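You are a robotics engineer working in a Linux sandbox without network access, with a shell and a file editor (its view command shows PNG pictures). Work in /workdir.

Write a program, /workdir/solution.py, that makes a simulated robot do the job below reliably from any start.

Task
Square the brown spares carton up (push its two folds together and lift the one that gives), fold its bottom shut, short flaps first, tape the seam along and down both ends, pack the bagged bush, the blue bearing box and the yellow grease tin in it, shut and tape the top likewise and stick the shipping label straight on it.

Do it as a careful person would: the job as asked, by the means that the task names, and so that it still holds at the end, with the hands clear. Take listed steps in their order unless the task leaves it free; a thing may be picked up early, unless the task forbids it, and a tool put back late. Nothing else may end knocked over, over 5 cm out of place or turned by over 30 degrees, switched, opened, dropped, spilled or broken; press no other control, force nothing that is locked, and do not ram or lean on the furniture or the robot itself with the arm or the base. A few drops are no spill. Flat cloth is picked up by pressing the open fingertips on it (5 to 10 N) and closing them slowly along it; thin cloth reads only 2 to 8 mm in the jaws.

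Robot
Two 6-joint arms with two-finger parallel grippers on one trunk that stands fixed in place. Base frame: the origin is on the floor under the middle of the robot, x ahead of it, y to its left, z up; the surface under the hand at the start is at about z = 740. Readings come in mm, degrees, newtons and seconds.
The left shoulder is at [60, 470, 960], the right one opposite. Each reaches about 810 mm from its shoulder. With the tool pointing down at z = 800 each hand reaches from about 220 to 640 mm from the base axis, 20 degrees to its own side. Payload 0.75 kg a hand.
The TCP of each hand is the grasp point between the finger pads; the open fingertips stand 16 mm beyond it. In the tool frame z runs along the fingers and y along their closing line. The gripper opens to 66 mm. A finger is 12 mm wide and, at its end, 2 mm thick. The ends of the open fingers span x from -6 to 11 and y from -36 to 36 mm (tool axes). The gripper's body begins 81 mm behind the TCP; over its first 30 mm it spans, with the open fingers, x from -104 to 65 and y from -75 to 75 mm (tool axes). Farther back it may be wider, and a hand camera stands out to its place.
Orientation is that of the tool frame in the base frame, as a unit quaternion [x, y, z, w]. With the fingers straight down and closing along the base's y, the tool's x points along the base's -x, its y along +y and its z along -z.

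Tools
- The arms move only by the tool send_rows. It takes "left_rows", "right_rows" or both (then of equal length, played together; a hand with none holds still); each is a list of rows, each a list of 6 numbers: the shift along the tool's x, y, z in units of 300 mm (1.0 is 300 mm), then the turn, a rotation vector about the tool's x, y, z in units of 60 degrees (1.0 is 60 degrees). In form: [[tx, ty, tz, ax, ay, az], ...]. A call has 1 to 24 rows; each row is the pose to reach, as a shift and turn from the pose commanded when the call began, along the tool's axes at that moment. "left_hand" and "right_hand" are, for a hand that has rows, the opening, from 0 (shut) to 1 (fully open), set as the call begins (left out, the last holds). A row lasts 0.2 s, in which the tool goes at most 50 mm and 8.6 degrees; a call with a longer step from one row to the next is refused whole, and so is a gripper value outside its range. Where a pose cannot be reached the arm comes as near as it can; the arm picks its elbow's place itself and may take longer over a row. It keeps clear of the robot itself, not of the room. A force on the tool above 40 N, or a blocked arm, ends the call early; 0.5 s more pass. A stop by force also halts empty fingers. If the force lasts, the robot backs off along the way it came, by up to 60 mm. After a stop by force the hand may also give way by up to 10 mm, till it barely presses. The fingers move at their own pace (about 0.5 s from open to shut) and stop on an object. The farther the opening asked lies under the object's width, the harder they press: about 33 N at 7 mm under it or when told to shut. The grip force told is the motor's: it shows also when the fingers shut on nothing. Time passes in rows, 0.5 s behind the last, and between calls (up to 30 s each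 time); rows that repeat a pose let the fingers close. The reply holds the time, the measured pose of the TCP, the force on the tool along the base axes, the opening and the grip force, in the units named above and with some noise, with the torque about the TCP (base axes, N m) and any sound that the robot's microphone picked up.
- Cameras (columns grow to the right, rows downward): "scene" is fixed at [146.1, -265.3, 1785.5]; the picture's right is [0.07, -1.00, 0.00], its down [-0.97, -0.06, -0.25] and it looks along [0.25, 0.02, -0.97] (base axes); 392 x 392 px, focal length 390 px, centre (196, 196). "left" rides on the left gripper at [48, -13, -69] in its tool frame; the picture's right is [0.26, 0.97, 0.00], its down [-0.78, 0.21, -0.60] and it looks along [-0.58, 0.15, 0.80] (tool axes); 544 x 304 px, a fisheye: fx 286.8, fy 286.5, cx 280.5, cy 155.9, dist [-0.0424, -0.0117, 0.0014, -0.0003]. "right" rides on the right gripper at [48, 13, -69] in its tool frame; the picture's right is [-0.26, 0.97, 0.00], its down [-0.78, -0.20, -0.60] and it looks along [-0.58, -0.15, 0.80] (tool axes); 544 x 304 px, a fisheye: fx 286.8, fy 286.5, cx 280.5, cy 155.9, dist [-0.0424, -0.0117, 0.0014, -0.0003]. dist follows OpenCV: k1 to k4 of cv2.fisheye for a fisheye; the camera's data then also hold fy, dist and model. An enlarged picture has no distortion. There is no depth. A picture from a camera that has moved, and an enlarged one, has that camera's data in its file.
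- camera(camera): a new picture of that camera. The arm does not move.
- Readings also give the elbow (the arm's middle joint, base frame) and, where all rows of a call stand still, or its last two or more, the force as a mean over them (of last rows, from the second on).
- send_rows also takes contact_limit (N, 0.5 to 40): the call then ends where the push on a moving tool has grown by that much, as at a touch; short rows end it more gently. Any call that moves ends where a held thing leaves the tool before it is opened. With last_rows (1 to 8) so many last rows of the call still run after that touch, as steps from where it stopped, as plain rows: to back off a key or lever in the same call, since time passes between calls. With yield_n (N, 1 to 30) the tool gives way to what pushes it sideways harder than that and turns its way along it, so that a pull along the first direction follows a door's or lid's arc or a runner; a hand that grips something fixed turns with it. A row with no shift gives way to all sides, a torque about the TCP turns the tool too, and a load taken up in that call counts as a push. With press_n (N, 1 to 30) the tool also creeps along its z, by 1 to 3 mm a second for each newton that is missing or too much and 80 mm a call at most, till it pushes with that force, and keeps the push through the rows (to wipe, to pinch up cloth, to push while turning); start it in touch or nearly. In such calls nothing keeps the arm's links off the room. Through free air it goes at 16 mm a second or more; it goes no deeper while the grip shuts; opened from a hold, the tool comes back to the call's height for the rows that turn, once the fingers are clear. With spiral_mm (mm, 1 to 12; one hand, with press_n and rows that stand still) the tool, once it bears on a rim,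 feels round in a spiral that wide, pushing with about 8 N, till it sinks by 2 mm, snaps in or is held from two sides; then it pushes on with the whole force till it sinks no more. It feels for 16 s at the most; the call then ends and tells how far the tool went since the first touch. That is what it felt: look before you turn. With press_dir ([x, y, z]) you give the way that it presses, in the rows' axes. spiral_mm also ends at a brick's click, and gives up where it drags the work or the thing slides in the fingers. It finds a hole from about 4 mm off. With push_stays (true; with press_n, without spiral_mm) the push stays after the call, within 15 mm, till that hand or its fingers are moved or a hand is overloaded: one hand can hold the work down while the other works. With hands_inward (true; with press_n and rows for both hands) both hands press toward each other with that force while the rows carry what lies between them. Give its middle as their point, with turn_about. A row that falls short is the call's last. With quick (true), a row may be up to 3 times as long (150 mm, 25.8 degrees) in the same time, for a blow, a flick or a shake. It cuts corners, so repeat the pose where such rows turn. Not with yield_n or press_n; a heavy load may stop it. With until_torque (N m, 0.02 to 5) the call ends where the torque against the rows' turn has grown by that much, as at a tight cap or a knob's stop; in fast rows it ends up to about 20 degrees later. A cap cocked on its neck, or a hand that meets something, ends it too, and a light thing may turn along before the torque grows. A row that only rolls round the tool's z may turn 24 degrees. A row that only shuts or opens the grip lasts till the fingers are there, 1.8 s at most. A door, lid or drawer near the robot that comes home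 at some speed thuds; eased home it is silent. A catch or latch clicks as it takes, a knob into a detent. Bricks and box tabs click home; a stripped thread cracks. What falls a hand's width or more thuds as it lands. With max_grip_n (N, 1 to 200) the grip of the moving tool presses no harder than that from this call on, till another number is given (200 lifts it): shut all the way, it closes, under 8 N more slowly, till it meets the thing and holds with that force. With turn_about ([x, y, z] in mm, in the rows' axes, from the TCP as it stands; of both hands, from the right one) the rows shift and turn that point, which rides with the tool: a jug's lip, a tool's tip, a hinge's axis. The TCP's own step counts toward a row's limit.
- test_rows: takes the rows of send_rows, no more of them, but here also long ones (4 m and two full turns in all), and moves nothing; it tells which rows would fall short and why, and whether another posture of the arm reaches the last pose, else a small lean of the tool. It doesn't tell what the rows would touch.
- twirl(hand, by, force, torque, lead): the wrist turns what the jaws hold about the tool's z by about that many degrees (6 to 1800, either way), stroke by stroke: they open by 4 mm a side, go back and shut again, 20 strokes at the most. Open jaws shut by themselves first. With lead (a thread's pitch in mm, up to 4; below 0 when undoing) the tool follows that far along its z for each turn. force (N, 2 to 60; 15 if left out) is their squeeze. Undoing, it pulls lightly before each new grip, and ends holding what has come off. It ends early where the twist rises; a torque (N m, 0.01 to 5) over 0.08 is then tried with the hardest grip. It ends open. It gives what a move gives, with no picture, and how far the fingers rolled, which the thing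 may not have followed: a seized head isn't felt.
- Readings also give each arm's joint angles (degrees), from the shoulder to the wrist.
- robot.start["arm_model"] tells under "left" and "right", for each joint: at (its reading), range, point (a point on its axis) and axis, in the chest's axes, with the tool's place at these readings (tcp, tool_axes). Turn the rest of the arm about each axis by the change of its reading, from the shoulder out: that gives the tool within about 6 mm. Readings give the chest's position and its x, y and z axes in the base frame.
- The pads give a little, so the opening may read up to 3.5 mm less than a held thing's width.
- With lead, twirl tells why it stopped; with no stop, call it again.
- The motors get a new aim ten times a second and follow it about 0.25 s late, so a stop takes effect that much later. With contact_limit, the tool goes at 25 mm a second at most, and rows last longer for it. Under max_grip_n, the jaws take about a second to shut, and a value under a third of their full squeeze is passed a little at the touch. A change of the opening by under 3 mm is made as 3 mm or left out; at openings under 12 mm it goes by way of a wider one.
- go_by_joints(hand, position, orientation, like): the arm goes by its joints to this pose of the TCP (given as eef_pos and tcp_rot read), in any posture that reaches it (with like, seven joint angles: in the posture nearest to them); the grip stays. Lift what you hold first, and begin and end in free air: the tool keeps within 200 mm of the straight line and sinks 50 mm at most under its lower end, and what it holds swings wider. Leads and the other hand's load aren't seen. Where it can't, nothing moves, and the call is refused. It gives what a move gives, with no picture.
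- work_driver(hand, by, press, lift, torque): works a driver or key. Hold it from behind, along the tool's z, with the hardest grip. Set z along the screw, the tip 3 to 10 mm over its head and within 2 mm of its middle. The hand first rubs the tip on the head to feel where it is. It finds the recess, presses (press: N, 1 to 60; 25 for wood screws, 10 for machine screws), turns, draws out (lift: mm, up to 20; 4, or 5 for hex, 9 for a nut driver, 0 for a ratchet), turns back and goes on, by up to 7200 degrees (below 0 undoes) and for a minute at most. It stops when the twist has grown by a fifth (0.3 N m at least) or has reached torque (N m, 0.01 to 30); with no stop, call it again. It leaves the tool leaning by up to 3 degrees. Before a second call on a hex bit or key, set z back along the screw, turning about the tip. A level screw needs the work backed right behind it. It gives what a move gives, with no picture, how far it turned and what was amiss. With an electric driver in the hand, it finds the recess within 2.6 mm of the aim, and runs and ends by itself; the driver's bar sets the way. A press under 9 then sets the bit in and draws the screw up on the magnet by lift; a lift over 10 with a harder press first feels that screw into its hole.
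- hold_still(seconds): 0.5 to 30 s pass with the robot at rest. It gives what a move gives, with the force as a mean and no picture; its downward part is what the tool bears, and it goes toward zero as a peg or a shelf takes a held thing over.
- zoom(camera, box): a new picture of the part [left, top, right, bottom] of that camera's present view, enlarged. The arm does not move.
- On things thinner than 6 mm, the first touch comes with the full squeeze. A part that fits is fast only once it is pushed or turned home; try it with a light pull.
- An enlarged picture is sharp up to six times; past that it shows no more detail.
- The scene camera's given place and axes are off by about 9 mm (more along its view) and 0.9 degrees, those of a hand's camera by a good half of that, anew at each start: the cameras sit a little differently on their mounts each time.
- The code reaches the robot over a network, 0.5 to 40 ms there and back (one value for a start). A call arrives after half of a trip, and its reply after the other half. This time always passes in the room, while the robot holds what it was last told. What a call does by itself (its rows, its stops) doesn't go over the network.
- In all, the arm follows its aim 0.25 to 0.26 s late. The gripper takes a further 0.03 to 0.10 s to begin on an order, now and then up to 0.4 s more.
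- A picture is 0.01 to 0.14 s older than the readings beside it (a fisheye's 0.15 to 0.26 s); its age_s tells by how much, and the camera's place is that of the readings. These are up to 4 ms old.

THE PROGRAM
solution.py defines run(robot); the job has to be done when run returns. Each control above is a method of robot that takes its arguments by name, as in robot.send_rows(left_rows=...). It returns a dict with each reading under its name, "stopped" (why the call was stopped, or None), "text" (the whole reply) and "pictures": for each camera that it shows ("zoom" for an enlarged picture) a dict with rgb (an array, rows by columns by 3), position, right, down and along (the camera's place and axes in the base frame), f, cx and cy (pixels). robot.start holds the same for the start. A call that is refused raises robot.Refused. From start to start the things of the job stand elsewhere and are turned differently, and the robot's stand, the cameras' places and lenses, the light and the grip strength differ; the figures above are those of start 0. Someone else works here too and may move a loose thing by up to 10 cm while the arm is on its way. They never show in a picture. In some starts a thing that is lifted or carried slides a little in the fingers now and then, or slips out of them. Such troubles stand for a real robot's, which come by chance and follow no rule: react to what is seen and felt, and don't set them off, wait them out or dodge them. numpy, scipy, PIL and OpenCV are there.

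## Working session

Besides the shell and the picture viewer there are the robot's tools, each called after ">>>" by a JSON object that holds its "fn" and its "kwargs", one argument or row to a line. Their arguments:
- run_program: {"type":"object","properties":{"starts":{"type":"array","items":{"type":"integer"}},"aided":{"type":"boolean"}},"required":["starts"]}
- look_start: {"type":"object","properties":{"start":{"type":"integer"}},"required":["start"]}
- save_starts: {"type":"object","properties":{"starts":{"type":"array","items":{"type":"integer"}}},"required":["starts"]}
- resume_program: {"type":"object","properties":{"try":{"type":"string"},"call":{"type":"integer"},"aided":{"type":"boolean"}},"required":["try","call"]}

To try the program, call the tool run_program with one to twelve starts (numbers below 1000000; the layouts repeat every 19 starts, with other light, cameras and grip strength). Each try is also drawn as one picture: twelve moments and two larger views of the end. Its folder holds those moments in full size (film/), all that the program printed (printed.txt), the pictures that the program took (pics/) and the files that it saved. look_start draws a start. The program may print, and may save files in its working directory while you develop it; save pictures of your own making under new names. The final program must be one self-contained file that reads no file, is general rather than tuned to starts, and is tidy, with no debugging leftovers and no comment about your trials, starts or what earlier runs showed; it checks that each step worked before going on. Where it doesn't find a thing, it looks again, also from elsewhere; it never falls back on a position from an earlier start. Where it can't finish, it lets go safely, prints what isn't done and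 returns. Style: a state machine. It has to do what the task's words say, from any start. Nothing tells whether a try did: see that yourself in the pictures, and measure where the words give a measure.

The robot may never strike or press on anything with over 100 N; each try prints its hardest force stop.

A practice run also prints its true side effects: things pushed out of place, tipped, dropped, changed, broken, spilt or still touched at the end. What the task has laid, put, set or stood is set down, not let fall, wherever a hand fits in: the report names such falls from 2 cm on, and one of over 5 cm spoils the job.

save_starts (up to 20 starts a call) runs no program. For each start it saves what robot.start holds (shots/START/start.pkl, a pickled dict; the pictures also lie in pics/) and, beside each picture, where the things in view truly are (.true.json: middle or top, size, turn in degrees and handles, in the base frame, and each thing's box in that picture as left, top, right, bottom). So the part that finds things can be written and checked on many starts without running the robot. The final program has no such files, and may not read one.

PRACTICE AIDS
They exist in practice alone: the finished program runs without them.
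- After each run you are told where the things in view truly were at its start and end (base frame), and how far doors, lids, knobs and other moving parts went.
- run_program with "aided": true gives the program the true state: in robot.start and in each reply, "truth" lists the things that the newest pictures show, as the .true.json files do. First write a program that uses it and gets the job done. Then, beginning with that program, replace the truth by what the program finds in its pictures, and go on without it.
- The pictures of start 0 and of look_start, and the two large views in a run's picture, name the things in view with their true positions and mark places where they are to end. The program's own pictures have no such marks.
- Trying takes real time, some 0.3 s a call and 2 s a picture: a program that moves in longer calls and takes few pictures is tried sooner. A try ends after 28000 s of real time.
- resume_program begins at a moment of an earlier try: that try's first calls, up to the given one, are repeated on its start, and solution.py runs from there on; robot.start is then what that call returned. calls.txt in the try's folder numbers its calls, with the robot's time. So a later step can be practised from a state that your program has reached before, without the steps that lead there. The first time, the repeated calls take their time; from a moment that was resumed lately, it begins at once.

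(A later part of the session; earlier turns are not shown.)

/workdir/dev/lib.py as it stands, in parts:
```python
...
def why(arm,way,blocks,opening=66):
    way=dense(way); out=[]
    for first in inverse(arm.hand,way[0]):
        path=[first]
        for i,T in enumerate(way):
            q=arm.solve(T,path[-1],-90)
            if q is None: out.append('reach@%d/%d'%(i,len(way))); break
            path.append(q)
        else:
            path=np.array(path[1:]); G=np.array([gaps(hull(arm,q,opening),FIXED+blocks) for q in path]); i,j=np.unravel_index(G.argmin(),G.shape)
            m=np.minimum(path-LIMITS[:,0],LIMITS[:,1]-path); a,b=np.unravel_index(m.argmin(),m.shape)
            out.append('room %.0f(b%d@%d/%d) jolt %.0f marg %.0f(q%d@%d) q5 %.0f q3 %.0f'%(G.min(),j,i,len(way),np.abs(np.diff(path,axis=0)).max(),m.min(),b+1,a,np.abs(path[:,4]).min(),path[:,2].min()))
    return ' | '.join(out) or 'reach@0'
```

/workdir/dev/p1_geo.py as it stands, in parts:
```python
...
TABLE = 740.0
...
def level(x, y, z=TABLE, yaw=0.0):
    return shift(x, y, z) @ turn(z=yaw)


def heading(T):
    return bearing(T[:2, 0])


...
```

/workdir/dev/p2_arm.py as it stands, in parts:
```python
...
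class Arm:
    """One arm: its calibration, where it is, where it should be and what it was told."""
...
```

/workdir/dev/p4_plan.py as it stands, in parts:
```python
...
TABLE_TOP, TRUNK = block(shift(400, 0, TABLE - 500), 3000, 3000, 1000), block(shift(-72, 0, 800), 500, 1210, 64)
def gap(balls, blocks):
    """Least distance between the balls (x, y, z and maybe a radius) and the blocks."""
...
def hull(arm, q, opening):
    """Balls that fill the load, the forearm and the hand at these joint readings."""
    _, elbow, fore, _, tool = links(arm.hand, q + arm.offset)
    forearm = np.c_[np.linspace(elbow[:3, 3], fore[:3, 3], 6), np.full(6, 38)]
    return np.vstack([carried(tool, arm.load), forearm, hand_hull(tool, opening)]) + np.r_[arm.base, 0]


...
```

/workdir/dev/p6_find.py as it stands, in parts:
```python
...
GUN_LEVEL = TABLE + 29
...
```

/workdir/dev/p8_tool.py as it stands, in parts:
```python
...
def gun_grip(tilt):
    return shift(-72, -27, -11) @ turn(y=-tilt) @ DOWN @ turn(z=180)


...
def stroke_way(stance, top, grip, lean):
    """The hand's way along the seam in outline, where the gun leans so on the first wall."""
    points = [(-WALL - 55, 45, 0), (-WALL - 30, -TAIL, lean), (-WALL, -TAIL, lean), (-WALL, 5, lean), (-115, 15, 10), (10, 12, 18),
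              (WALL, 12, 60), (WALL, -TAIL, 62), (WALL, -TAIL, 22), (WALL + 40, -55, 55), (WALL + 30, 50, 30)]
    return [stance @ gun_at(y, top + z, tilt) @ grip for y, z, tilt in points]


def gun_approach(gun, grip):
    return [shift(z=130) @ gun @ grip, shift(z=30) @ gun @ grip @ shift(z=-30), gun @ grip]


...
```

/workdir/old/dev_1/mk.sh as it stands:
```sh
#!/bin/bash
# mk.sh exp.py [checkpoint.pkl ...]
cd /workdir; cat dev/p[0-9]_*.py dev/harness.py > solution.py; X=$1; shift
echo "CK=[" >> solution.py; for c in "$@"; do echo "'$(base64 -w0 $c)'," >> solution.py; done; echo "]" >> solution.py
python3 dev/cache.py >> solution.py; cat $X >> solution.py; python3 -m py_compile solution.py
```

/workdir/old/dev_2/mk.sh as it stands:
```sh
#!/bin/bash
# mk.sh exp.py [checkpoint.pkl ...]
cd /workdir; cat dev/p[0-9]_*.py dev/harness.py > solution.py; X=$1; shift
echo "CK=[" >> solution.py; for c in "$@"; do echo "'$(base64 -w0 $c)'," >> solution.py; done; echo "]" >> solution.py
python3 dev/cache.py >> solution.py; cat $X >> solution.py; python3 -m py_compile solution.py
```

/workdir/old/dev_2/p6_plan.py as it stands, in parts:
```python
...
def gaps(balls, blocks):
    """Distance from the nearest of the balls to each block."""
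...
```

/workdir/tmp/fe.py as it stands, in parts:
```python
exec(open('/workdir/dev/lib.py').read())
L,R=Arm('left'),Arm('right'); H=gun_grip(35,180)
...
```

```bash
        say(f'#{g.robot.n} {tag} {h[0]} p',P[:3,3].round().astype(int),'e',P[:3,3]-A[:3,3],'F',g.force(h).round().astype(int),'w',g.width(h),'q',g.arm[h].read.round().astype(int))
def keep(v,name):
    if PICS: cv2.imwrite(name+'.png',v.rgb[:,:,::-1]); pickle.dump(pack(v),open(name+'.pkl','wb'))
    return v
def tr(g,tag=''):
    out=[]
    for t in sorted(g.robot.fresh,key=lambda t:t['name']):
        n=t['name'].replace('brown spares ','').replace('carton ','')
        if 'now' in t and abs(t['now'])>2.5: out.append(''.join(w[0] for w in n.split())+f"={t['now']:.0f}")
        elif n in('carton',) or 'tape' in n: out.append(f"{n[-6:]}@{V(*t['centre']).astype(int)} y{t.get('yaw')} t{t.get('tilt')}")
    if out: say('   TRUTH',tag,' '.join(out))
def pic(g,name,p=(340,-170,900),size=520):
    if not PICS: return
    v=g.look(V(*p),size); v.truth=g.robot.fresh; keep(v,name); tr(g,name)
def walls(g): pass
def check_stance(job):
    g=job.rig; t={t['name']:t for t in g.robot.fresh}.get('brown spares carton')
    if t:
        S=level(*t['centre'][:2],TABLE,t['yaw']+90)@shift(86.85*(1 if job.top>150 else -1))
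        say('   stance err',local(S,job.stance)[[0,1,5]]); tr(g)
def check_item(job,name):
    t={t['name']:t for t in job.rig.robot.fresh}.get(name); P=job.items[name]
    say('   ITEM',name[:6],P[:2,3].round(),*(['err',P[:2,3]-t['centre'][:2],round(wrap(heading(P)-t['yaw'],90))*(name==BOX),'z',t['foot_top_z'],'tilt',t['tilt']] if t else []))
def check_gun(job):
    t={t['name']:t for t in job.rig.robot.fresh}.get('red tape gun')
    say('   GUN',job.gun[:2,3].round(),round(heading(job.gun)),*(['err',local(level(*t['centre'],t['yaw'])@shift(38,10),job.gun)[[0,1,5]]] if t else []))
def check_label(job,frame):
    t={t['name']:t for t in job.rig.robot.fresh}.get('shipping label')
    if t: say('   LABEL true',apply(inv(frame),t['centre']),round(wrap(t['yaw']-heading(frame),90)),t['tilt'],t['foot_top_z'])
def inhand(g,H):
    if not PICS: return
    G=g.pose('right')@inv(H); g.look(G[:3,3],400)
    for t in g.robot.fresh:
        if 'gun' in t['name']:
            a=apply(inv(G),V(*t['centre']))-V(-38,-10,0); b=apply(inv(G),V(*t['handles'][0]))-V(-131.4,-27,0)
            say('   INHAND mid',a,'handle',b,'roller~',a+(a-b)*1.5,'w',g.width('right'),g.reading['right_grasp_force'])
STOP_AT=None; CACHE=True; PICS=True
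def run(robot):
    job,name=begin(robot); state=getattr(job,name); g=job.rig
    while state:
        save(job,state.__name__); say('==',state.__name__,'#%d'%g.robot.n,'t',round(g.robot.t))
        if STOP_AT and STOP_AT(job,state.__name__): break
        try: state=state()
        except Trouble as trouble:
            say('TROUBLE',state.__name__,trouble,'|',' < '.join('%s:%d'%(f.name,f.lineno) for f in traceback.extract_tb(trouble.__traceback__)[:0:-1]))
            try: state=job.recover(state,trouble)
            except Exception: say(traceback.format_exc()); print('EXC'); break
        except Exception: say(traceback.format_exc()); print('EXC'); break
        if state and state.__name__=='survey' and job.calibrated:
            pickle.dump((V(*robot.start['left_eef_pos'],*robot.start['right_eef_pos']),{h:(a.offset,a.mount,a.base) for h,a in g.arm.items()},g.scene_mount,job.place),open('cal.pkl','wb'))
    left=[step for step in STEPS if step not in job.done]; say('END t',round(g.robot.t),'calls',g.robot.n,left,dict(job.troubles))
    print('Not done: '+'; '.join(left) if left else 'Done.')
E
cat > dev/mk.sh <<'E'
#!/bin/bash
# mk.sh ['python lines'] [checkpoint.pkl]
cd /workdir; cat dev/p[0-9]_*.py dev/harness.py > solution.py
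echo "CK=[" >> solution.py; [ -n "$2" ] && echo "'$(base64 -w0 $2)'," >> solution.py; echo "]" >> solution.py
python3 dev/cache.py >> solution.py; if [ -f "$1" ]; then cat "$1"; else echo "$1"; fi >> solution.py; python3 -m py_compile solution.py
E
cat > dev/dry.py <<'E'
# dry.py start[,start..] [v] : solution.py against a kinematic mock and a make-believe world
import sys,pickle,os,numpy as np,json
os.environ['OMP_NUM_THREADS']='1'
def go(S,verbose):
    os.makedirs(f'/workdir/tmp/dry{S}',exist_ok=True); os.chdir(f'/workdir/tmp/dry{S}')
    ns={'__name__':'x'}; exec(compile(open('/workdir/solution.py').read(),'solution.py','exec'),ns); globals().update({k:v for k,v in ns.items() if k!='__name__'})
    st=pickle.load(open(f'/workdir/shots/{S}/start.pkl','rb')); T=pickle.load(open('/workdir/dev/layouts.pkl','rb'))[S]
    c=T['brown spares carton']; W=dict(place=V(*c['centre'][:2],c['yaw']+90))
    def rel(n,d,yaw): return T.get(n) or dict(centre=[W['place'][0]+d[0],W['place'][1]+d[1]],yaw=yaw)
    g=rel('red tape gun',(29,-421),10); W['gun']=level(*g['centre'][:2],GUN_LEVEL,g['yaw'])@shift(38,10)
    l=T['shipping label']; Lb=level(*l['centre'],l['yaw']+90)
    lf=rel('carton leaflet',(389,-105),-90); LF=level(*lf['centre'][:2],TABLE,lf['yaw']+90)
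    for n in ITEMS: W[n]=level(*T[n]['centre'][:2],TABLE,wrap(T[n]['yaw'],90)*(n==BOX))
    class Mock:
        class Refused(Exception): pass
        def __init__(s): s.start=st; s.t=0; s.q={h:np.delete(V(*st[h+'_joint angles']),2) for h in HANDS}; s.n=0; s.w={h:66 for h in HANDS}
        def rep(s,**k):
            r={'t':s.t,'stopped':None,'text':'','pictures':dict(st['pictures'],zoom=st['pictures']['scene'])}; s.n+=1
            for h in HANDS:
                r[h+'_joint angles']=np.insert(s.q[h]+sag(s.q[h]),2,0).tolist(); r[h+'_force']=[0,0,0]; r[h+'_torque']=[0,0,0]; r[h+'_grip_width']=s.w[h]; r[h+'_eef_pos']=forward(h,s.q[h])[:3,3]
            return r
        def send_rows(s,**k):
            for h in HANDS:
                if h+'_hand' in k: s.w[h]=66*k[h+'_hand']
                if h+'_rows' in k:
                    T0=forward(h,s.q[h]); n=len(k[h+'_rows'])
                    for r in k[h+'_rows']:
                        qs=inverse(h,T0@small(V(*r)*np.repeat([300,60],3)))
                        q=min(qs,key=lambda q:np.abs(q-s.q[h]).sum())
                        if np.abs(q-s.q[h]).max()>25: ns['say']('BIG STEP',s.n,h,s.q[h].round(),q.round())
                        s.q[h]=q
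            s.t+=0.2*n+0.5; return s.rep()
        def go_by_joints(s,hand,like,**k): s.q[hand]=np.delete(V(*like),2); s.t+=2.5; return s.rep()
        def __getattr__(s,k): return lambda **kw:s.rep()
    J=ns['Job']; ex=ns['expect']
    def expect(c,t):
        if any(w in t for w in('reach','clear way','no room','suits','no way')): ex(c,t)
    def drag(rig,place,goal,blocks,f=ns['drag_flat']): f(rig,place,goal,blocks); W['place']=goal+V(2,-2,0.5)
    def carry(s,hand,name,target,plan,f=J.carry): f(s,hand,name,target,plan); W[name]=target
    def release_gun(rig,gun,grip,f=ns['release_gun']): f(rig,gun,grip); W['gun']=gun
    def pop(rig,flat,f=ns['pop_open']):
        with suppress(Trouble): f(rig,flat)
        return flat@shift(y=8)
    def crease(rig,stance,*a,f=ns['crease_short_flap']): f(rig,stance,*a); W['drift']=level(4,-2,0,2.5)
    def stance(v,guess,top,folds): return guess@W.pop('drift',np.eye(4))
    def table(views):
        return V([W['edge'],-900],[W['edge']+650,-900],[W['edge']+650,max(280,*[W[n][1,3]+50 for n in ITEMS])],[W['edge'],max(280,*[W[n][1,3]+50 for n in ITEMS])])
    W['edge']=W['place'][0]-190
    ns.update(expect=expect,drag_flat=drag,release_gun=release_gun,pop_open=pop,crease_short_flap=crease,PICS=False,CACHE=False,CK=[],calibrate=lambda *a:None,find_table=table,flat_carton=lambda v:W['place'],
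        find_leaflet=lambda v,l:[apply(LF,V(-96,y,0))[:2] for y in range(-180,181,60)],find_gun=lambda v,t:W['gun'],find_item=lambda v,n,*a,**k:W[n],gun_in_hand=lambda v,t,g:g,
        find_label=lambda v,f,a,b:Lb if abs(f[2,3]-815)<1 else f,find_tube=lambda v,p,a:V(*p,85),find_stance=stance,taped=lambda *a:1,save=lambda *a:None)
    J.carry=carry; ns['Stroke'].felt=lambda s,side:5.2
    exec(open('/workdir/dev/drypatch.py').read(),ns,dict(W=W))
    m=Mock(); ns['run'](m); ns['LOG'].close(); L=open('log.txt').read().splitlines()
    keys=('TROUBLE','END','PLAN','ASIDE','BIG','STANCE plan','Trace','  File','NUDGE')
    return '\n'.join(['---- %d'%S]+[l[:200] for l in L if (verbose and not l.startswith('#')) or l.startswith(keys) or 'Error' in l])
if __name__=='__main__':
    from multiprocessing import Pool
    import io,contextlib
    Ss=list(range(19)) if sys.argv[1]=='all' else [int(s) for s in sys.argv[1].split(',')]
    sys.stdout.flush(); out=sys.stdout; sys.stdout=open(os.devnull,'w')
    with Pool(2,maxtasksperchild=1) as p:
        for r in p.starmap(go,[(S,len(sys.argv)>2) for S in Ss],1): print(r,file=out,flush=True)
E
touch dev/drypatch.py; dev/mk.sh; time python3 dev/dry.py 13 v
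```

```text
---- 13
== survey #0 t 0
== calibrate #9 t 5
== survey #9 t 5
CHOSE right look_from.make [30.   0.4  0.  -1. ] 5 [-42. -13. 120.  29.  77.   3.]
   GUN [ 435. -550.] 10
   ITEM blue b [284. 238.]
   ITEM yellow [261.  49.]
   ITEM bagged [369. 117.]
STANCE plan 350 -185 30 0
== make_room #22 t 8
PLAN [ 370. -145.    0.] -> [ 370. -145.    0.] 45 room, cost (15, 69)
== square #25 t 11
CHOSE left square_carton.<lambda> [] 19 [ 51.  32.  79.  19.  52. -49.]
CHOSE right square_carton.<lambda> [] 37 [  1.  -3. 120.   0.  63. -89.]
   folds [ -3.4 129.6 -25. ] [  -5.3 -278.2    6.9]
   20N [-32.7 100.4  -5.6] [  -2.6 -251.8   29.9]
   up [-32.7 100.4  -5.6] [  -0.8 -246.3   77.2]
TUBE [ 370. -182.    0.   85.]
== stand_up #51 t 57
   lifts [20.  25.  28.7 30.  28.7 25.  20. ]
CHOSE left turn_carton.bearing_way [ 22. -15. 135.] 29 [ 45.  30.  99. -80. -42. -78.]
CHOSE right turn_carton.turning_way [-60.  23.  23.   1.] 53 [-16.  12. 143.  89.  78. -36.]
   want [ 289.1  -79.5  896.8  410.9 -290.5  896.8]
== fold_shorts #62 t 77
CHOSE left fold_short_flaps.make [40.  1.] 22 [70. 15. 80. -9. 46. 14.]
CHOSE right fold_short_flaps.make [15. -1.] 19 [15.  9. 80. 15. 94. 76.]
== crease_shorts #73 t 96
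CHOSE right crease_short_flap.make [1.] 17 [60. 20. 71.  0. 90. 30.]
CHOSE right crease_short_flap.make [1.] 15 [26.  9. 85.  0. 85. -6.]
== fold_longs #92 t 126
CHOSE right look_from.make [30.   0.4  0.  -1. ] 5 [-42. -13. 120.  29.  77.   3.]
   GUN [ 435. -550.] 10
   gun 35 -35 (340, -580, 960) 59 71 60
   gun 27 -35 (340, -580, 1030) 60 51 91
CHOSE both 66 (18, array([57., 35., 49., -2., 48.,  3.])) (24, array([  17.,   -6.,  116.,   57.,   95., -116.]))
== take_gun #109 t 152
CHOSE right look_from.make [30.   0.4  0.  -1. ] 5 [-42. -13. 120.  29.  77.   3.]
   GUN [ 435. -550.] 10
   gun 35 -35 (340, -580, 960) 59 71 60
   gun 27 -35 (340, -580, 1030) 60 51 91
== tape #123 t 181
   gun in hand: roller [ 0.  0. -0.]
== return_gun #152 t 252
== check_tape #160 t 276
CHOSE left look_from.make [30.   0.6 -0.8 -0.7] 3 [ 71.   6. 100.  -3.  39.  10.]
CHOSE right look_from.make [60.  -0.   1.2 -0.7] 9 [-20.  30. 100.  66. 104.   5.]
TAPE [100. 100. 100.]
== turn_over #170 t 288
   lifts [50.  60.  50.  27.1 60.  70.  60.  70.  60.  27.1 25.  22.6 20. ]
CHOSE left turn_carton.bearing_way [ 22. -15.  90.] 41 [ 66.  22. 115. -13. -26. -80.]
CHOSE right turn_carton.turning_way [-15.  15. -25.  -1.] 38 [  -2.   42.   83.   58.  107. -149.]
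   want [ 289.1  -79.5  814.5  410.9 -290.5  814.5]
== pack #185 t 318
   ITEM blue b [284. 238.]
CARRY right blue bearing box 999
CARRY left blue bearing box 26 [ 48.   0. 129.   0.  51. -21.] [ 57.  15. 113.   0.  53.  -3.]
ASIDE blue bearing box [260. 160.]
   ITEM blue b [284. 238.]
== pack #204 t 343
   ITEM blue b [260. 160.]
CARRY right blue bearing box 182 [ 69.  39.  74.  11.  45. -27.] [ 47.   1. 100.  -8.  57.  20.]
   ITEM blue b [260. 160.]
   ITEM blue b [ 374. -167.]
== pack #226 t 377
   ITEM yellow [261.  49.]
CARRY right yellow grease tin 121 [73. 29. 88. -4. 50. 15.] [ 45.  10.  87.  -9.  93. 136.]
   ITEM yellow [261.  49.]
   ITEM yellow [ 346. -224.]
== pack #247 t 408
   ITEM bagged [369. 117.]
CARRY right bagged bush 133 [65. 40. 73. -3. 44.  7.] [  39.   10.   88.   21.   91. -113.]
   ITEM bagged [369. 117.]
   ITEM bagged [ 311. -177.]
== pack #268 t 439
== fold_shorts #269 t 439
CHOSE left fold_short_flaps.make [30.  1.] 23 [69. 23. 79. -6. 48. 12.]
CHOSE right fold_short_flaps.make [15. -1.] 17 [15. 11. 94. 15. 79. 72.]
== crease_shorts #277 t 450
CHOSE right crease_short_flap.make [1.] 14 [60. 22. 83.  0. 75. 30.]
CHOSE right crease_short_flap.make [1.] 13 [26. 13. 97.  0. 70. -6.]
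== fold_longs #296 t 480
CHOSE right look_from.make [30.   0.4  0.  -1. ] 5 [-42. -13. 120.  29.  77.   3.]
   GUN [ 435. -550.] 10
   gun 35 -45 (340, -580, 960) 59 71 999
   gun 27 -35 (340, -580, 960) 60 53 82
CHOSE both 81 (29, array([57., 39., 56., -2., 43.,  3.])) (25, array([  17.,    2.,  125., -123.,  -87.,   50.]))
== take_gun #312 t 504
CHOSE right look_from.make [30.   0.4  0.  -1. ] 5 [-42. -13. 120.  29.  77.   3.]
   GUN [ 435. -550.] 10
   gun 35 -45 (340, -580, 960) 59 71 999
   gun 27 -35 (340, -580, 960) 60 53 82
== tape #326 t 531
   gun in hand: roller [-0.  0.  0.]
BIG STEP 338 right [ 28. -16. 133.  86.   2. -99.] [ 30. -16. 133.  38.  -0. -51.]
BIG STEP 338 right [ 30. -16. 133.  38.  -0. -51.] [ 32. -16. 133.  76.  -3. -88.]
== return_gun #355 t 603
TROUBLE return_gun the right hand cannot reach [ 300. -338. 1005.] | expect:113 < expect:37 < move:276 < return_gun:1958
END t 603 calls 355 ['shut and tape its top', 'stick the label on'] {'return_gun': 1}
real	0m6.582s
user	0m6.439s
sys	0m0.075s
```

```bash
cd /workdir; cat > tmp/t.py <<'E'
exec(open('/workdir/dev/lib.py').read())
arm=Arm('right'); S=level(350,-185,TABLE,30)
for tilt in (27,35,39,43,48):
    grip=gun_grip(tilt)
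    print('tilt',tilt)
    for gx,gy,yaw in ((435,-550,10),(385,-450,10),(485,-650,10),(388,-625,-7)):
        print('  pick',gx,gy,why(arm,gun_approach(level(gx,gy,GUN_LEVEL,yaw),grip),[],45))
    for top in (191.3,109):
      for S in (level(350,-185,TABLE,30),level(355,-185,TABLE,37),level(400,-200,TABLE,30)):
        print('  stroke',top,S[:2,3],round(heading(S)),why(arm,stroke_way(S,top,grip,-35),[],22))
E
python3 - <<'E'
s=open('/workdir/dev/lib.py').read()
s=s.replace("G=np.array([gaps(hull(arm,q,opening),FIXED+blocks) for q in path])","G=np.array([[gap(hull(arm,q,opening)[len(arm.load):-4],[TABLE_TOP])]+[gap(hull(arm,q,opening),[b]) for b in [TRUNK]+blocks] for q in path])")
s=s.replace("jolt %.0f marg","jolt %.0f@%d marg").replace("np.abs(np.diff(path,axis=0)).max(),m.min()","np.abs(np.diff(path,axis=0)).max(initial=0),np.abs(np.diff(path,axis=0)).max(1,initial=0).argmax() if len(path)>1 else 0,m.min()")
open('/workdir/dev/lib.py','w').write(s)
E
python3 tmp/t.py | cut -c1-190
```

```text
tilt 27
  pick 435 -550 room 32(b1@5/6) jolt 18@4 marg 35(q3@3) q5 18 q3 137 | room 32(b1@5/6) jolt 18@4 marg 29(q4@0) q5 18 q3 137
  pick 385 -450 room -7(b1@5/6) jolt 44@3 marg 18(q3@3) q5 10 q3 152 | room -7(b1@5/6) jolt 44@3 marg 2(q6@5) q5 10 q3 152
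  pick 485 -650 room 33(b0@5/6) jolt 7@4 marg 40(q2@5) q5 25 q3 115 | room 33(b0@5/6) jolt 7@4 marg 28(q4@0) q5 25 q3 115
  pick 388 -625 room -1(b1@5/6) jolt 23@3 marg 30(q3@3) q5 17 q3 142 | room -1(b1@5/6) jolt 23@3 marg 27(q6@5) q5 17 q3 142
  stroke 191.3 [ 350. -185.] 30 room 102(b1@29/44) jolt 44@12 marg 29(q2@38) q5 19 q3 66 | room 102(b1@29/44) jolt 141@12 marg 24(q4@12) q5 19 q3 66
  stroke 191.3 [ 355. -185.] 37 room 102(b1@29/44) jolt 29@12 marg 37(q2@38) q5 17 q3 81 | room 102(b1@29/44) jolt 156@13 marg 15(q4@13) q5 17 q3 81
  stroke 191.3 [ 400. -200.] 30 room 102(b1@29/44) jolt 34@12 marg 32(q2@38) q5 17 q3 73 | room 102(b1@29/44) jolt 156@13 marg 4(q4@13) q5 17 q3 73
  stroke 109 [ 350. -185.] 30 room 19(b1@29/44) jolt 14@12 marg 22(q2@29) q5 5 q3 70 | room 19(b1@29/44) jolt 14@12 marg 22(q2@29) q5 5 q3 70
  stroke 109 [ 355. -185.] 37 room 19(b1@29/44) jolt 12@12 marg 28(q2@29) q5 1 q3 84 | room 19(b1@29/44) jolt 12@12 marg 28(q2@29) q5 1 q3 84
  stroke 109 [ 400. -200.] 30 room 19(b1@29/44) jolt 12@12 marg 24(q2@29) q5 3 q3 76 | room 19(b1@29/44) jolt 12@12 marg 24(q2@29) q5 3 q3 76
tilt 35
  pick 435 -550 room 16(b1@5/6) jolt 16@2 marg 31(q3@3) q5 25 q3 141 | room 16(b1@5/6) jolt 16@2 marg 16(q6@5) q5 25 q3 141
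  pick 385 -450 room -17(b1@4/6) jolt 37@1 marg 13(q3@3) q5 16 q3 157 | room -17(b1@4/6) jolt 353@4 marg -4(q6@5) q5 16 q3 157
  pick 485 -650 room 31(b0@5/6) jolt 8@2 marg 39(q2@5) q5 28 q3 120 | room 31(b0@5/6) jolt 8@2 marg 39(q2@5) q5 28 q3 120
  pick 388 -625 room -5(b1@5/6) jolt 19@2 marg 25(q3@3) q5 24 q3 147 | room -5(b1@5/6) jolt 19@2 marg 8(q6@5) q5 24 q3 147
  stroke 191.3 [ 350. -185.] 30 room 107(b1@29/43) jolt 28@12 marg 24(q2@37) q5 30 q3 55 | room 107(b1@29/43) jolt 156@12 marg 10(q4@12) q5 30 q3 55
  stroke 191.3 [ 355. -185.] 37 room 107(b1@29/43) jolt 24@12 marg 33(q2@37) q5 30 q3 71 | room 107(b1@29/43) jolt 346@13 marg -1(q6@14) q5 30 q3 71
  stroke 191.3 [ 400. -200.] 30 room 107(b1@29/43) jolt 25@12 marg 28(q2@37) q5 29 q3 62 | room 107(b1@29/43) jolt 346@13 marg -5(q4@13) q5 29 q3 62
  stroke 109 [ 350. -185.] 30 room 25(b1@29/43) jolt 59@12 marg 18(q2@37) q5 14 q3 60 | room 25(b1@29/43) jolt 123@12 marg 18(q2@37) q5 14 q3 60
  stroke 109 [ 355. -185.] 37 room 25(b1@29/43) jolt 40@12 marg 25(q2@29) q5 13 q3 75 | room 25(b1@29/43) jolt 149@13 marg 8(q4@13) q5 13 q3 75
  stroke 109 [ 400. -200.] 30 room 25(b1@29/43) jolt 47@12 marg 21(q2@29) q5 13 q3 67 | room 25(b1@29/43) jolt 136@12 marg 21(q2@29) q5 13 q3 67
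tilt 39
  pick 435 -550 room 8(b1@4/6) jolt 15@1 marg 29(q3@3) q5 29 q3 143 | room 8(b1@4/6) jolt 15@1 marg 9(q6@5) q5 29 q3 143
  pick 385 -450 room -26(b1@4/6) jolt 31@1 marg 10(q3@3) q5 17 q3 160 | room -26(b1@4/6) jolt 355@4 marg -4(q6@4) q5 17 q3 160
  pick 485 -650 room 30(b0@5/6) jolt 9@2 marg 38(q2@5) q5 31 q3 121 | room 30(b0@5/6) jolt 9@2 marg 38(q6@5) q5 31 q3 121
  pick 388 -625 room -5(b1@5/6) jolt 17@1 marg 23(q3@3) q5 27 q3 149 | room -5(b1@5/6) jolt 17@1 marg 2(q6@5) q5 27 q3 149
  stroke 191.3 [ 350. -185.] 30 room 109(b1@29/44) jolt 24@12 marg 21(q2@38) q5 35 q3 48 | room 109(b1@29/44) jolt 160@12 marg 7(q4@12) q5 35 q3 48
  stroke 191.3 [ 355. -185.] 37 room 109(b1@29/44) jolt 22@12 marg 31(q2@38) q5 35 q3 66 | room 109(b1@29/44) jolt 349@13 marg -3(q4@13) q5 35 q3 66
  stroke 191.3 [ 400. -200.] 30 room 109(b1@29/44) jolt 22@12 marg 25(q2@38) q5 35 q3 56 | room 109(b1@29/44) jolt 348@13 marg -3(q6@14) q5 35 q3 56
  stroke 109 [ 350. -185.] 30 room 27(b1@29/44) jolt 42@12 marg 16(q2@38) q5 19 q3 54 | room 27(b1@29/44) jolt 140@12 marg 16(q2@38) q5 19 q3 54
  stroke 109 [ 355. -185.] 37 room 27(b1@29/44) jolt 34@12 marg 24(q2@29) q5 19 q3 71 | room 27(b1@29/44) jolt 160@13 marg -1(q4@13) q5 19 q3 71
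  stroke 109 [ 400. -200.] 30 room 27(b1@29/44) jolt 37@12 marg 19(q2@29) q5 19 q3 61 | room 27(b1@29/44) jolt 146@12 marg 19(q2@29) q5 19 q3 61
tilt 43
  pick 435 -550 room -1(b1@4/6) jolt 14@1 marg 28(q3@3) q5 32 q3 145 | room -1(b1@4/6) jolt 14@1 marg 4(q6@5) q5 32 q3 145
  pick 385 -450 room -38(b1@5/6) jolt 29@0 marg 9(q3@3) q5 19 q3 162 | room -38(b1@5/6) jolt 352@3 marg -2(q6@4) q5 19 q3 162
  pick 485 -650 room 28(b0@5/6) jolt 9@2 marg 37(q2@5) q5 35 q3 123 | room 28(b0@5/6) jolt 9@2 marg 30(q6@5) q5 35 q3 123
  pick 388 -625 room -7(b1@4/6) jolt 16@0 marg 22(q3@3) q5 30 q3 151 | room -7(b1@4/6) jolt 16@0 marg -3(q6@5) q5 30 q3 151
  stroke 191.3 [ 350. -185.] 30 room 112(b1@29/44) jolt 21@12 marg 17(q2@38) q5 41 q3 39 | room 112(b1@29/44) jolt 163@12 marg 4(q4@12) q5 41 q3 39
  stroke 191.3 [ 355. -185.] 37 room 112(b1@29/44) jolt 20@12 marg 29(q2@38) q5 41 q3 61 | room 112(b1@29/44) jolt 350@14 marg -5(q4@13) q5 41 q3 61
  stroke 191.3 [ 400. -200.] 30 room 112(b1@29/44) jolt 20@12 marg 22(q2@38) q5 41 q3 49 | room 112(b1@29/44) jolt 350@13 marg -3(q6@14) q5 41 q3 49
  stroke 109 [ 350. -185.] 30 room 30(b1@29/44) jolt 33@12 marg 13(q2@38) q5 25 q3 47 | room 30(b1@29/44) jolt 149@12 marg 10(q4@12) q5 25 q3 47
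  stroke 109 [ 355. -185.] 37 room 30(b1@29/44) jolt 29@12 marg 22(q2@29) q5 25 q3 66 | room 30(b1@29/44) jolt 153@12 marg 22(q2@29) q5 25 q3 66
  stroke 109 [ 400. -200.] 30 room 30(b1@29/44) jolt 30@12 marg 17(q2@29) q5 25 q3 55 | room 30(b1@29/44) jolt 153@12 marg 17(q2@29) q5 25 q3 55
tilt 48
  pick 435 -550 room -4(b1@4/6) jolt 13@0 marg 26(q3@3) q5 36 q3 147 | room -4(b1@4/6) jolt 13@0 marg -1(q6@5) q5 36 q3 147
  pick 385 -450 room -37(b1@5/6) jolt 24@0 marg 7(q3@3) q5 24 q3 165 | room -37(b1@5/6) jolt 346@2 marg -2(q6@3) q5 24 q3 165
  pick 485 -650 room 15(b0@5/6) jolt 8@0 marg 35(q2@5) q5 40 q3 125 | room 15(b0@5/6) jolt 8@0 marg 22(q6@5) q5 40 q3 125
  pick 388 -625 room -8(b1@4/6) jolt 15@0 marg 20(q3@3) q5 34 q3 153 | room -8(b1@4/6) jolt 355@4 marg -3(q6@5) q5 34 q3 153
  stroke 191.3 [ 350. -185.] 30 room 115(b1@29/44) jolt 30@37 marg 8(q2@38) q5 48 q3 20 | room 115(b1@29/44) jolt 166@12 marg 2(q4@12) q5 48 q3 20
  stroke 191.3 [ 355. -185.] 37 room 115(b1@29/44) jolt 18@12 marg 25(q2@38) q5 48 q3 53 | room 115(b1@29/44) jolt 351@14 marg -3(q6@14) q5 48 q3 53
  stroke 191.3 [ 400. -200.] 30 room 115(b1@29/44) jolt 19@37 marg 17(q2@38) q5 48 q3 38 | room 115(b1@29/44) jolt 352@13 marg -4(q6@14) q5 48 q3 38
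  stroke 109 [ 350. -185.] 30 room 32(b1@29/44) jolt 26@12 marg 8(q2@38) q5 32 q3 36 | room 32(b1@29/44) jolt 156@12 marg 5(q4@12) q5 32 q3 36
  stroke 109 [ 355. -185.] 37 room 32(b1@29/44) jolt 24@12 marg 19(q2@29) q5 32 q3 59 | room 32(b1@29/44) jolt 347@13 marg -2(q6@14) q5 32 q3 59
  stroke 109 [ 400. -200.] 30 room 32(b1@29/44) jolt 24@12 marg 14(q2@38) q5 33 q3 47 | room 32(b1@29/44) jolt 348@13 marg -1(q6@13) q5 33 q3 47
```

```bash
cd /workdir; ls; wc -l dev/p*.py; cat dev/mk.sh; cat dev/harness.py 2>/dev/null | head -150
```

```text
__pycache__
dev
old
pics
runs
shots
solution.py
start0
tmp
    94 dev/p1_geo.py
   259 dev/p2_arm.py
   209 dev/p3_see.py
   167 dev/p4_plan.py
   127 dev/p5_cal.py
   176 dev/p6_find.py
   375 dev/p7_act.py
   263 dev/p8_tool.py
   418 dev/p9_job.py
  2088 total
#!/bin/bash
# mk.sh ['python lines'] [checkpoint.pkl]
cd /workdir; cat dev/p[0-9]_*.py dev/harness.py > solution.py
echo "CK=[" >> solution.py; [ -n "$2" ] && echo "'$(base64 -w0 $2)'," >> solution.py; echo "]" >> solution.py
python3 dev/cache.py >> solution.py; if [ -f "$1" ]; then cat "$1"; else echo "$1"; fi >> solution.py; python3 -m py_compile solution.py

# ================= DEV HARNESS
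import pickle, base64, traceback, time
np.set_printoptions(precision=1, suppress=True, linewidth=250)
LOG=open('log.txt','w')
def say(*a): print(*a,file=LOG,flush=True)
class Spy:
    def __init__(s,robot,n=0): s.r=robot; s.n=n; s.start=robot.start; s.Refused=robot.Refused; s.truth={t['name']:t for t in robot.start.get('truth') or []}; s.fresh=[]; s.t=0
    def __getattr__(s,k):
        f=getattr(s.r,k)
        def call(**kw):
            s.n+=1
            r=f(**kw); s.t=r.get('t',s.t); s.text=r.get('text')
            if r.get('truth'): s.fresh=r['truth']; s.truth.update({t['name']:t for t in r['truth']})
            if r.get('stopped'): say('  STOP #%d'%s.n,r['stopped'][:160])
            for key in r:
                if 'sound' in key and r[key]: say('  SOUND #%d'%s.n,r[key])
            return r
        return call
def pack(o):
    if type(o).__name__ in('Arm','View','Rig','Job'): return ('@',type(o).__name__,pack(o.__dict__))
    if type(o) is dict: return {k:pack(v) for k,v in o.items() if k not in('robot','image','masks')}
    return o
def unpack(o):
    if isinstance(o,tuple) and len(o)==3 and isinstance(o[0],str) and o[0]=='@':
        x=globals()[o[1]].__new__(globals()[o[1]]); x.__dict__.update(unpack(o[2])); return x
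    if type(o) is dict: return {k:unpack(v) for k,v in o.items()}
    return o
def save(job,name):
    g=job.rig; p=pack(job); p[2]['rig'][2]['scene_given']=dict(g.scene_given,rgb=None)
    pickle.dump((g.robot.n,p,name),open('ck_%03d_%s.pkl'%(g.robot.n,name),'wb'))
def begin(robot):
    job=Job(Spy(robot)); state='survey'
    if CK:
        here=V(*robot.start['left_eef_pos'],*robot.start['right_eef_pos'])
        n,p,state=pickle.loads(base64.b64decode(CK[0])); fresh=job.__dict__; job=unpack(p); job.__dict__={**fresh,**job.__dict__}
        g=job.rig; far=norm(V(*g.reading['left_eef_pos'],*g.reading['right_eef_pos'])-here); g.robot=Spy(robot,n); g.note(robot.start); say('resumed',round(far,1))
    elif CACHE:
        g=job.rig; here=V(*robot.start['left_eef_pos'],*robot.start['right_eef_pos'])
        for sig,S,arms,sm,place in pickle.loads(base64.b64decode(KNOWN)):
            if norm(sig-here)<1:
                for h in HANDS: g.arm[h].offset,g.arm[h].mount,g.arm[h].base=arms[h]
                g.scene_mount=sm; job.calibrated=True
    return job,state
def show(g,tag='',hands=HANDS):
    for h in hands:
        P,A=g.pose(h),g.aim(h)
        say(f'#{g.robot.n} {tag} {h[0]} p',P[:3,3].round().astype(int),'e',P[:3,3]-A[:3,3],'F',g.force(h).round().astype(int),'w',g.width(h),'q',g.arm[h].read.round().astype(int))
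def keep(v,name):
    if PICS: cv2.imwrite(name+'.png',v.rgb[:,:,::-1]); pickle.dump(pack(v),open(name+'.pkl','wb'))
    return v
def tr(g,tag=''):
    out=[]
    for t in sorted(g.robot.fresh,key=lambda t:t['name']):
        n=t['name'].replace('brown spares ','').replace('carton ','')
        if 'now' in t and abs(t['now'])>2.5: out.append(''.join(w[0] for w in n.split())+f"={t['now']:.0f}")
        elif n in('carton',) or 'tape' in n: out.append(f"{n[-6:]}@{V(*t['centre']).astype(int)} y{t.get('yaw')} t{t.get('tilt')}")
    if out: say('   TRUTH',tag,' '.join(out))
def pic(g,name,p=(340,-170,900),size=520):
    if not PICS: return
    v=g.look(V(*p),size); v.truth=g.robot.fresh; keep(v,name); tr(g,name)
def walls(g): pass
def check_stance(job):
    g=job.rig; t={t['name']:t for t in g.robot.fresh}.get('brown spares carton')
    if t:
        S=level(*t['centre'][:2],TABLE,t['yaw']+90)@shift(86.85*(1 if job.top>150 else -1))
        say('   stance err',local(S,job.stance)[[0,1,5]]); tr(g)
def check_item(job,name):
    t={t['name']:t for t in job.rig.robot.fresh}.get(name); P=job.items[name]
    say('   ITEM',name[:6],P[:2,3].round(),*(['err',P[:2,3]-t['centre'][:2],round(wrap(heading(P)-t['yaw'],90))*(name==BOX),'z',t['foot_top_z'],'tilt',t['tilt']] if t else []))
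def check_gun(job):
    t={t['name']:t for t in job.rig.robot.fresh}.get('red tape gun')
    say('   GUN',job.gun[:2,3].round(),round(heading(job.gun)),*(['err',local(level(*t['centre'],t['yaw'])@shift(38,10),job.gun)[[0,1,5]]] if t else []))
def check_label(job,frame):
    t={t['name']:t for t in job.rig.robot.fresh}.get('shipping label')
    if t: say('   LABEL true',apply(inv(frame),t['centre']),round(wrap(t['yaw']-heading(frame),90)),t['tilt'],t['foot_top_z'])
def inhand(g,H):
    if not PICS: return
    G=g.pose('right')@inv(H); g.look(G[:3,3],400)
    for t in g.robot.fresh:
        if 'gun' in t['name']:
            a=apply(inv(G),V(*t['centre']))-V(-38,-10,0); b=apply(inv(G),V(*t['handles'][0]))-V(-131.4,-27,0)
            say('   INHAND mid',a,'handle',b,'roller~',a+(a-b)*1.5,'w',g.width('right'),g.reading['right_grasp_force'])
STOP_AT=None; CACHE=True; PICS=True
def run(robot):
    job,name=begin(robot); state=getattr(job,name); g=job.rig
    while state:
        save(job,state.__name__); say('==',state.__name__,'#%d'%g.robot.n,'t',round(g.robot.t))
        if STOP_AT and STOP_AT(job,state.__name__): break
        try: state=state()
        except Trouble as trouble:
            say('TROUBLE',state.__name__,trouble,'|',' < '.join('%s:%d'%(f.name,f.lineno) for f in traceback.extract_tb(trouble.__traceback__)[:0:-1]))
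            try: state=job.recover(state,trouble)
            except Exception: say(traceback.format_exc()); print('EXC'); break
        except Exception: say(traceback.format_exc()); print('EXC'); break
        if state and state.__name__=='survey' and job.calibrated:
            pickle.dump((V(*robot.start['left_eef_pos'],*robot.start['right_eef_pos']),{h:(a.offset,a.mount,a.base) for h,a in g.arm.items()},g.scene_mount,job.place),open('cal.pkl','wb'))
    left=[step for step in STEPS if step not in job.done]; say('END t',round(g.robot.t),'calls',g.robot.n,left,dict(job.troubles))
    print('Not done: '+'; '.join(left) if left else 'Done.')
```

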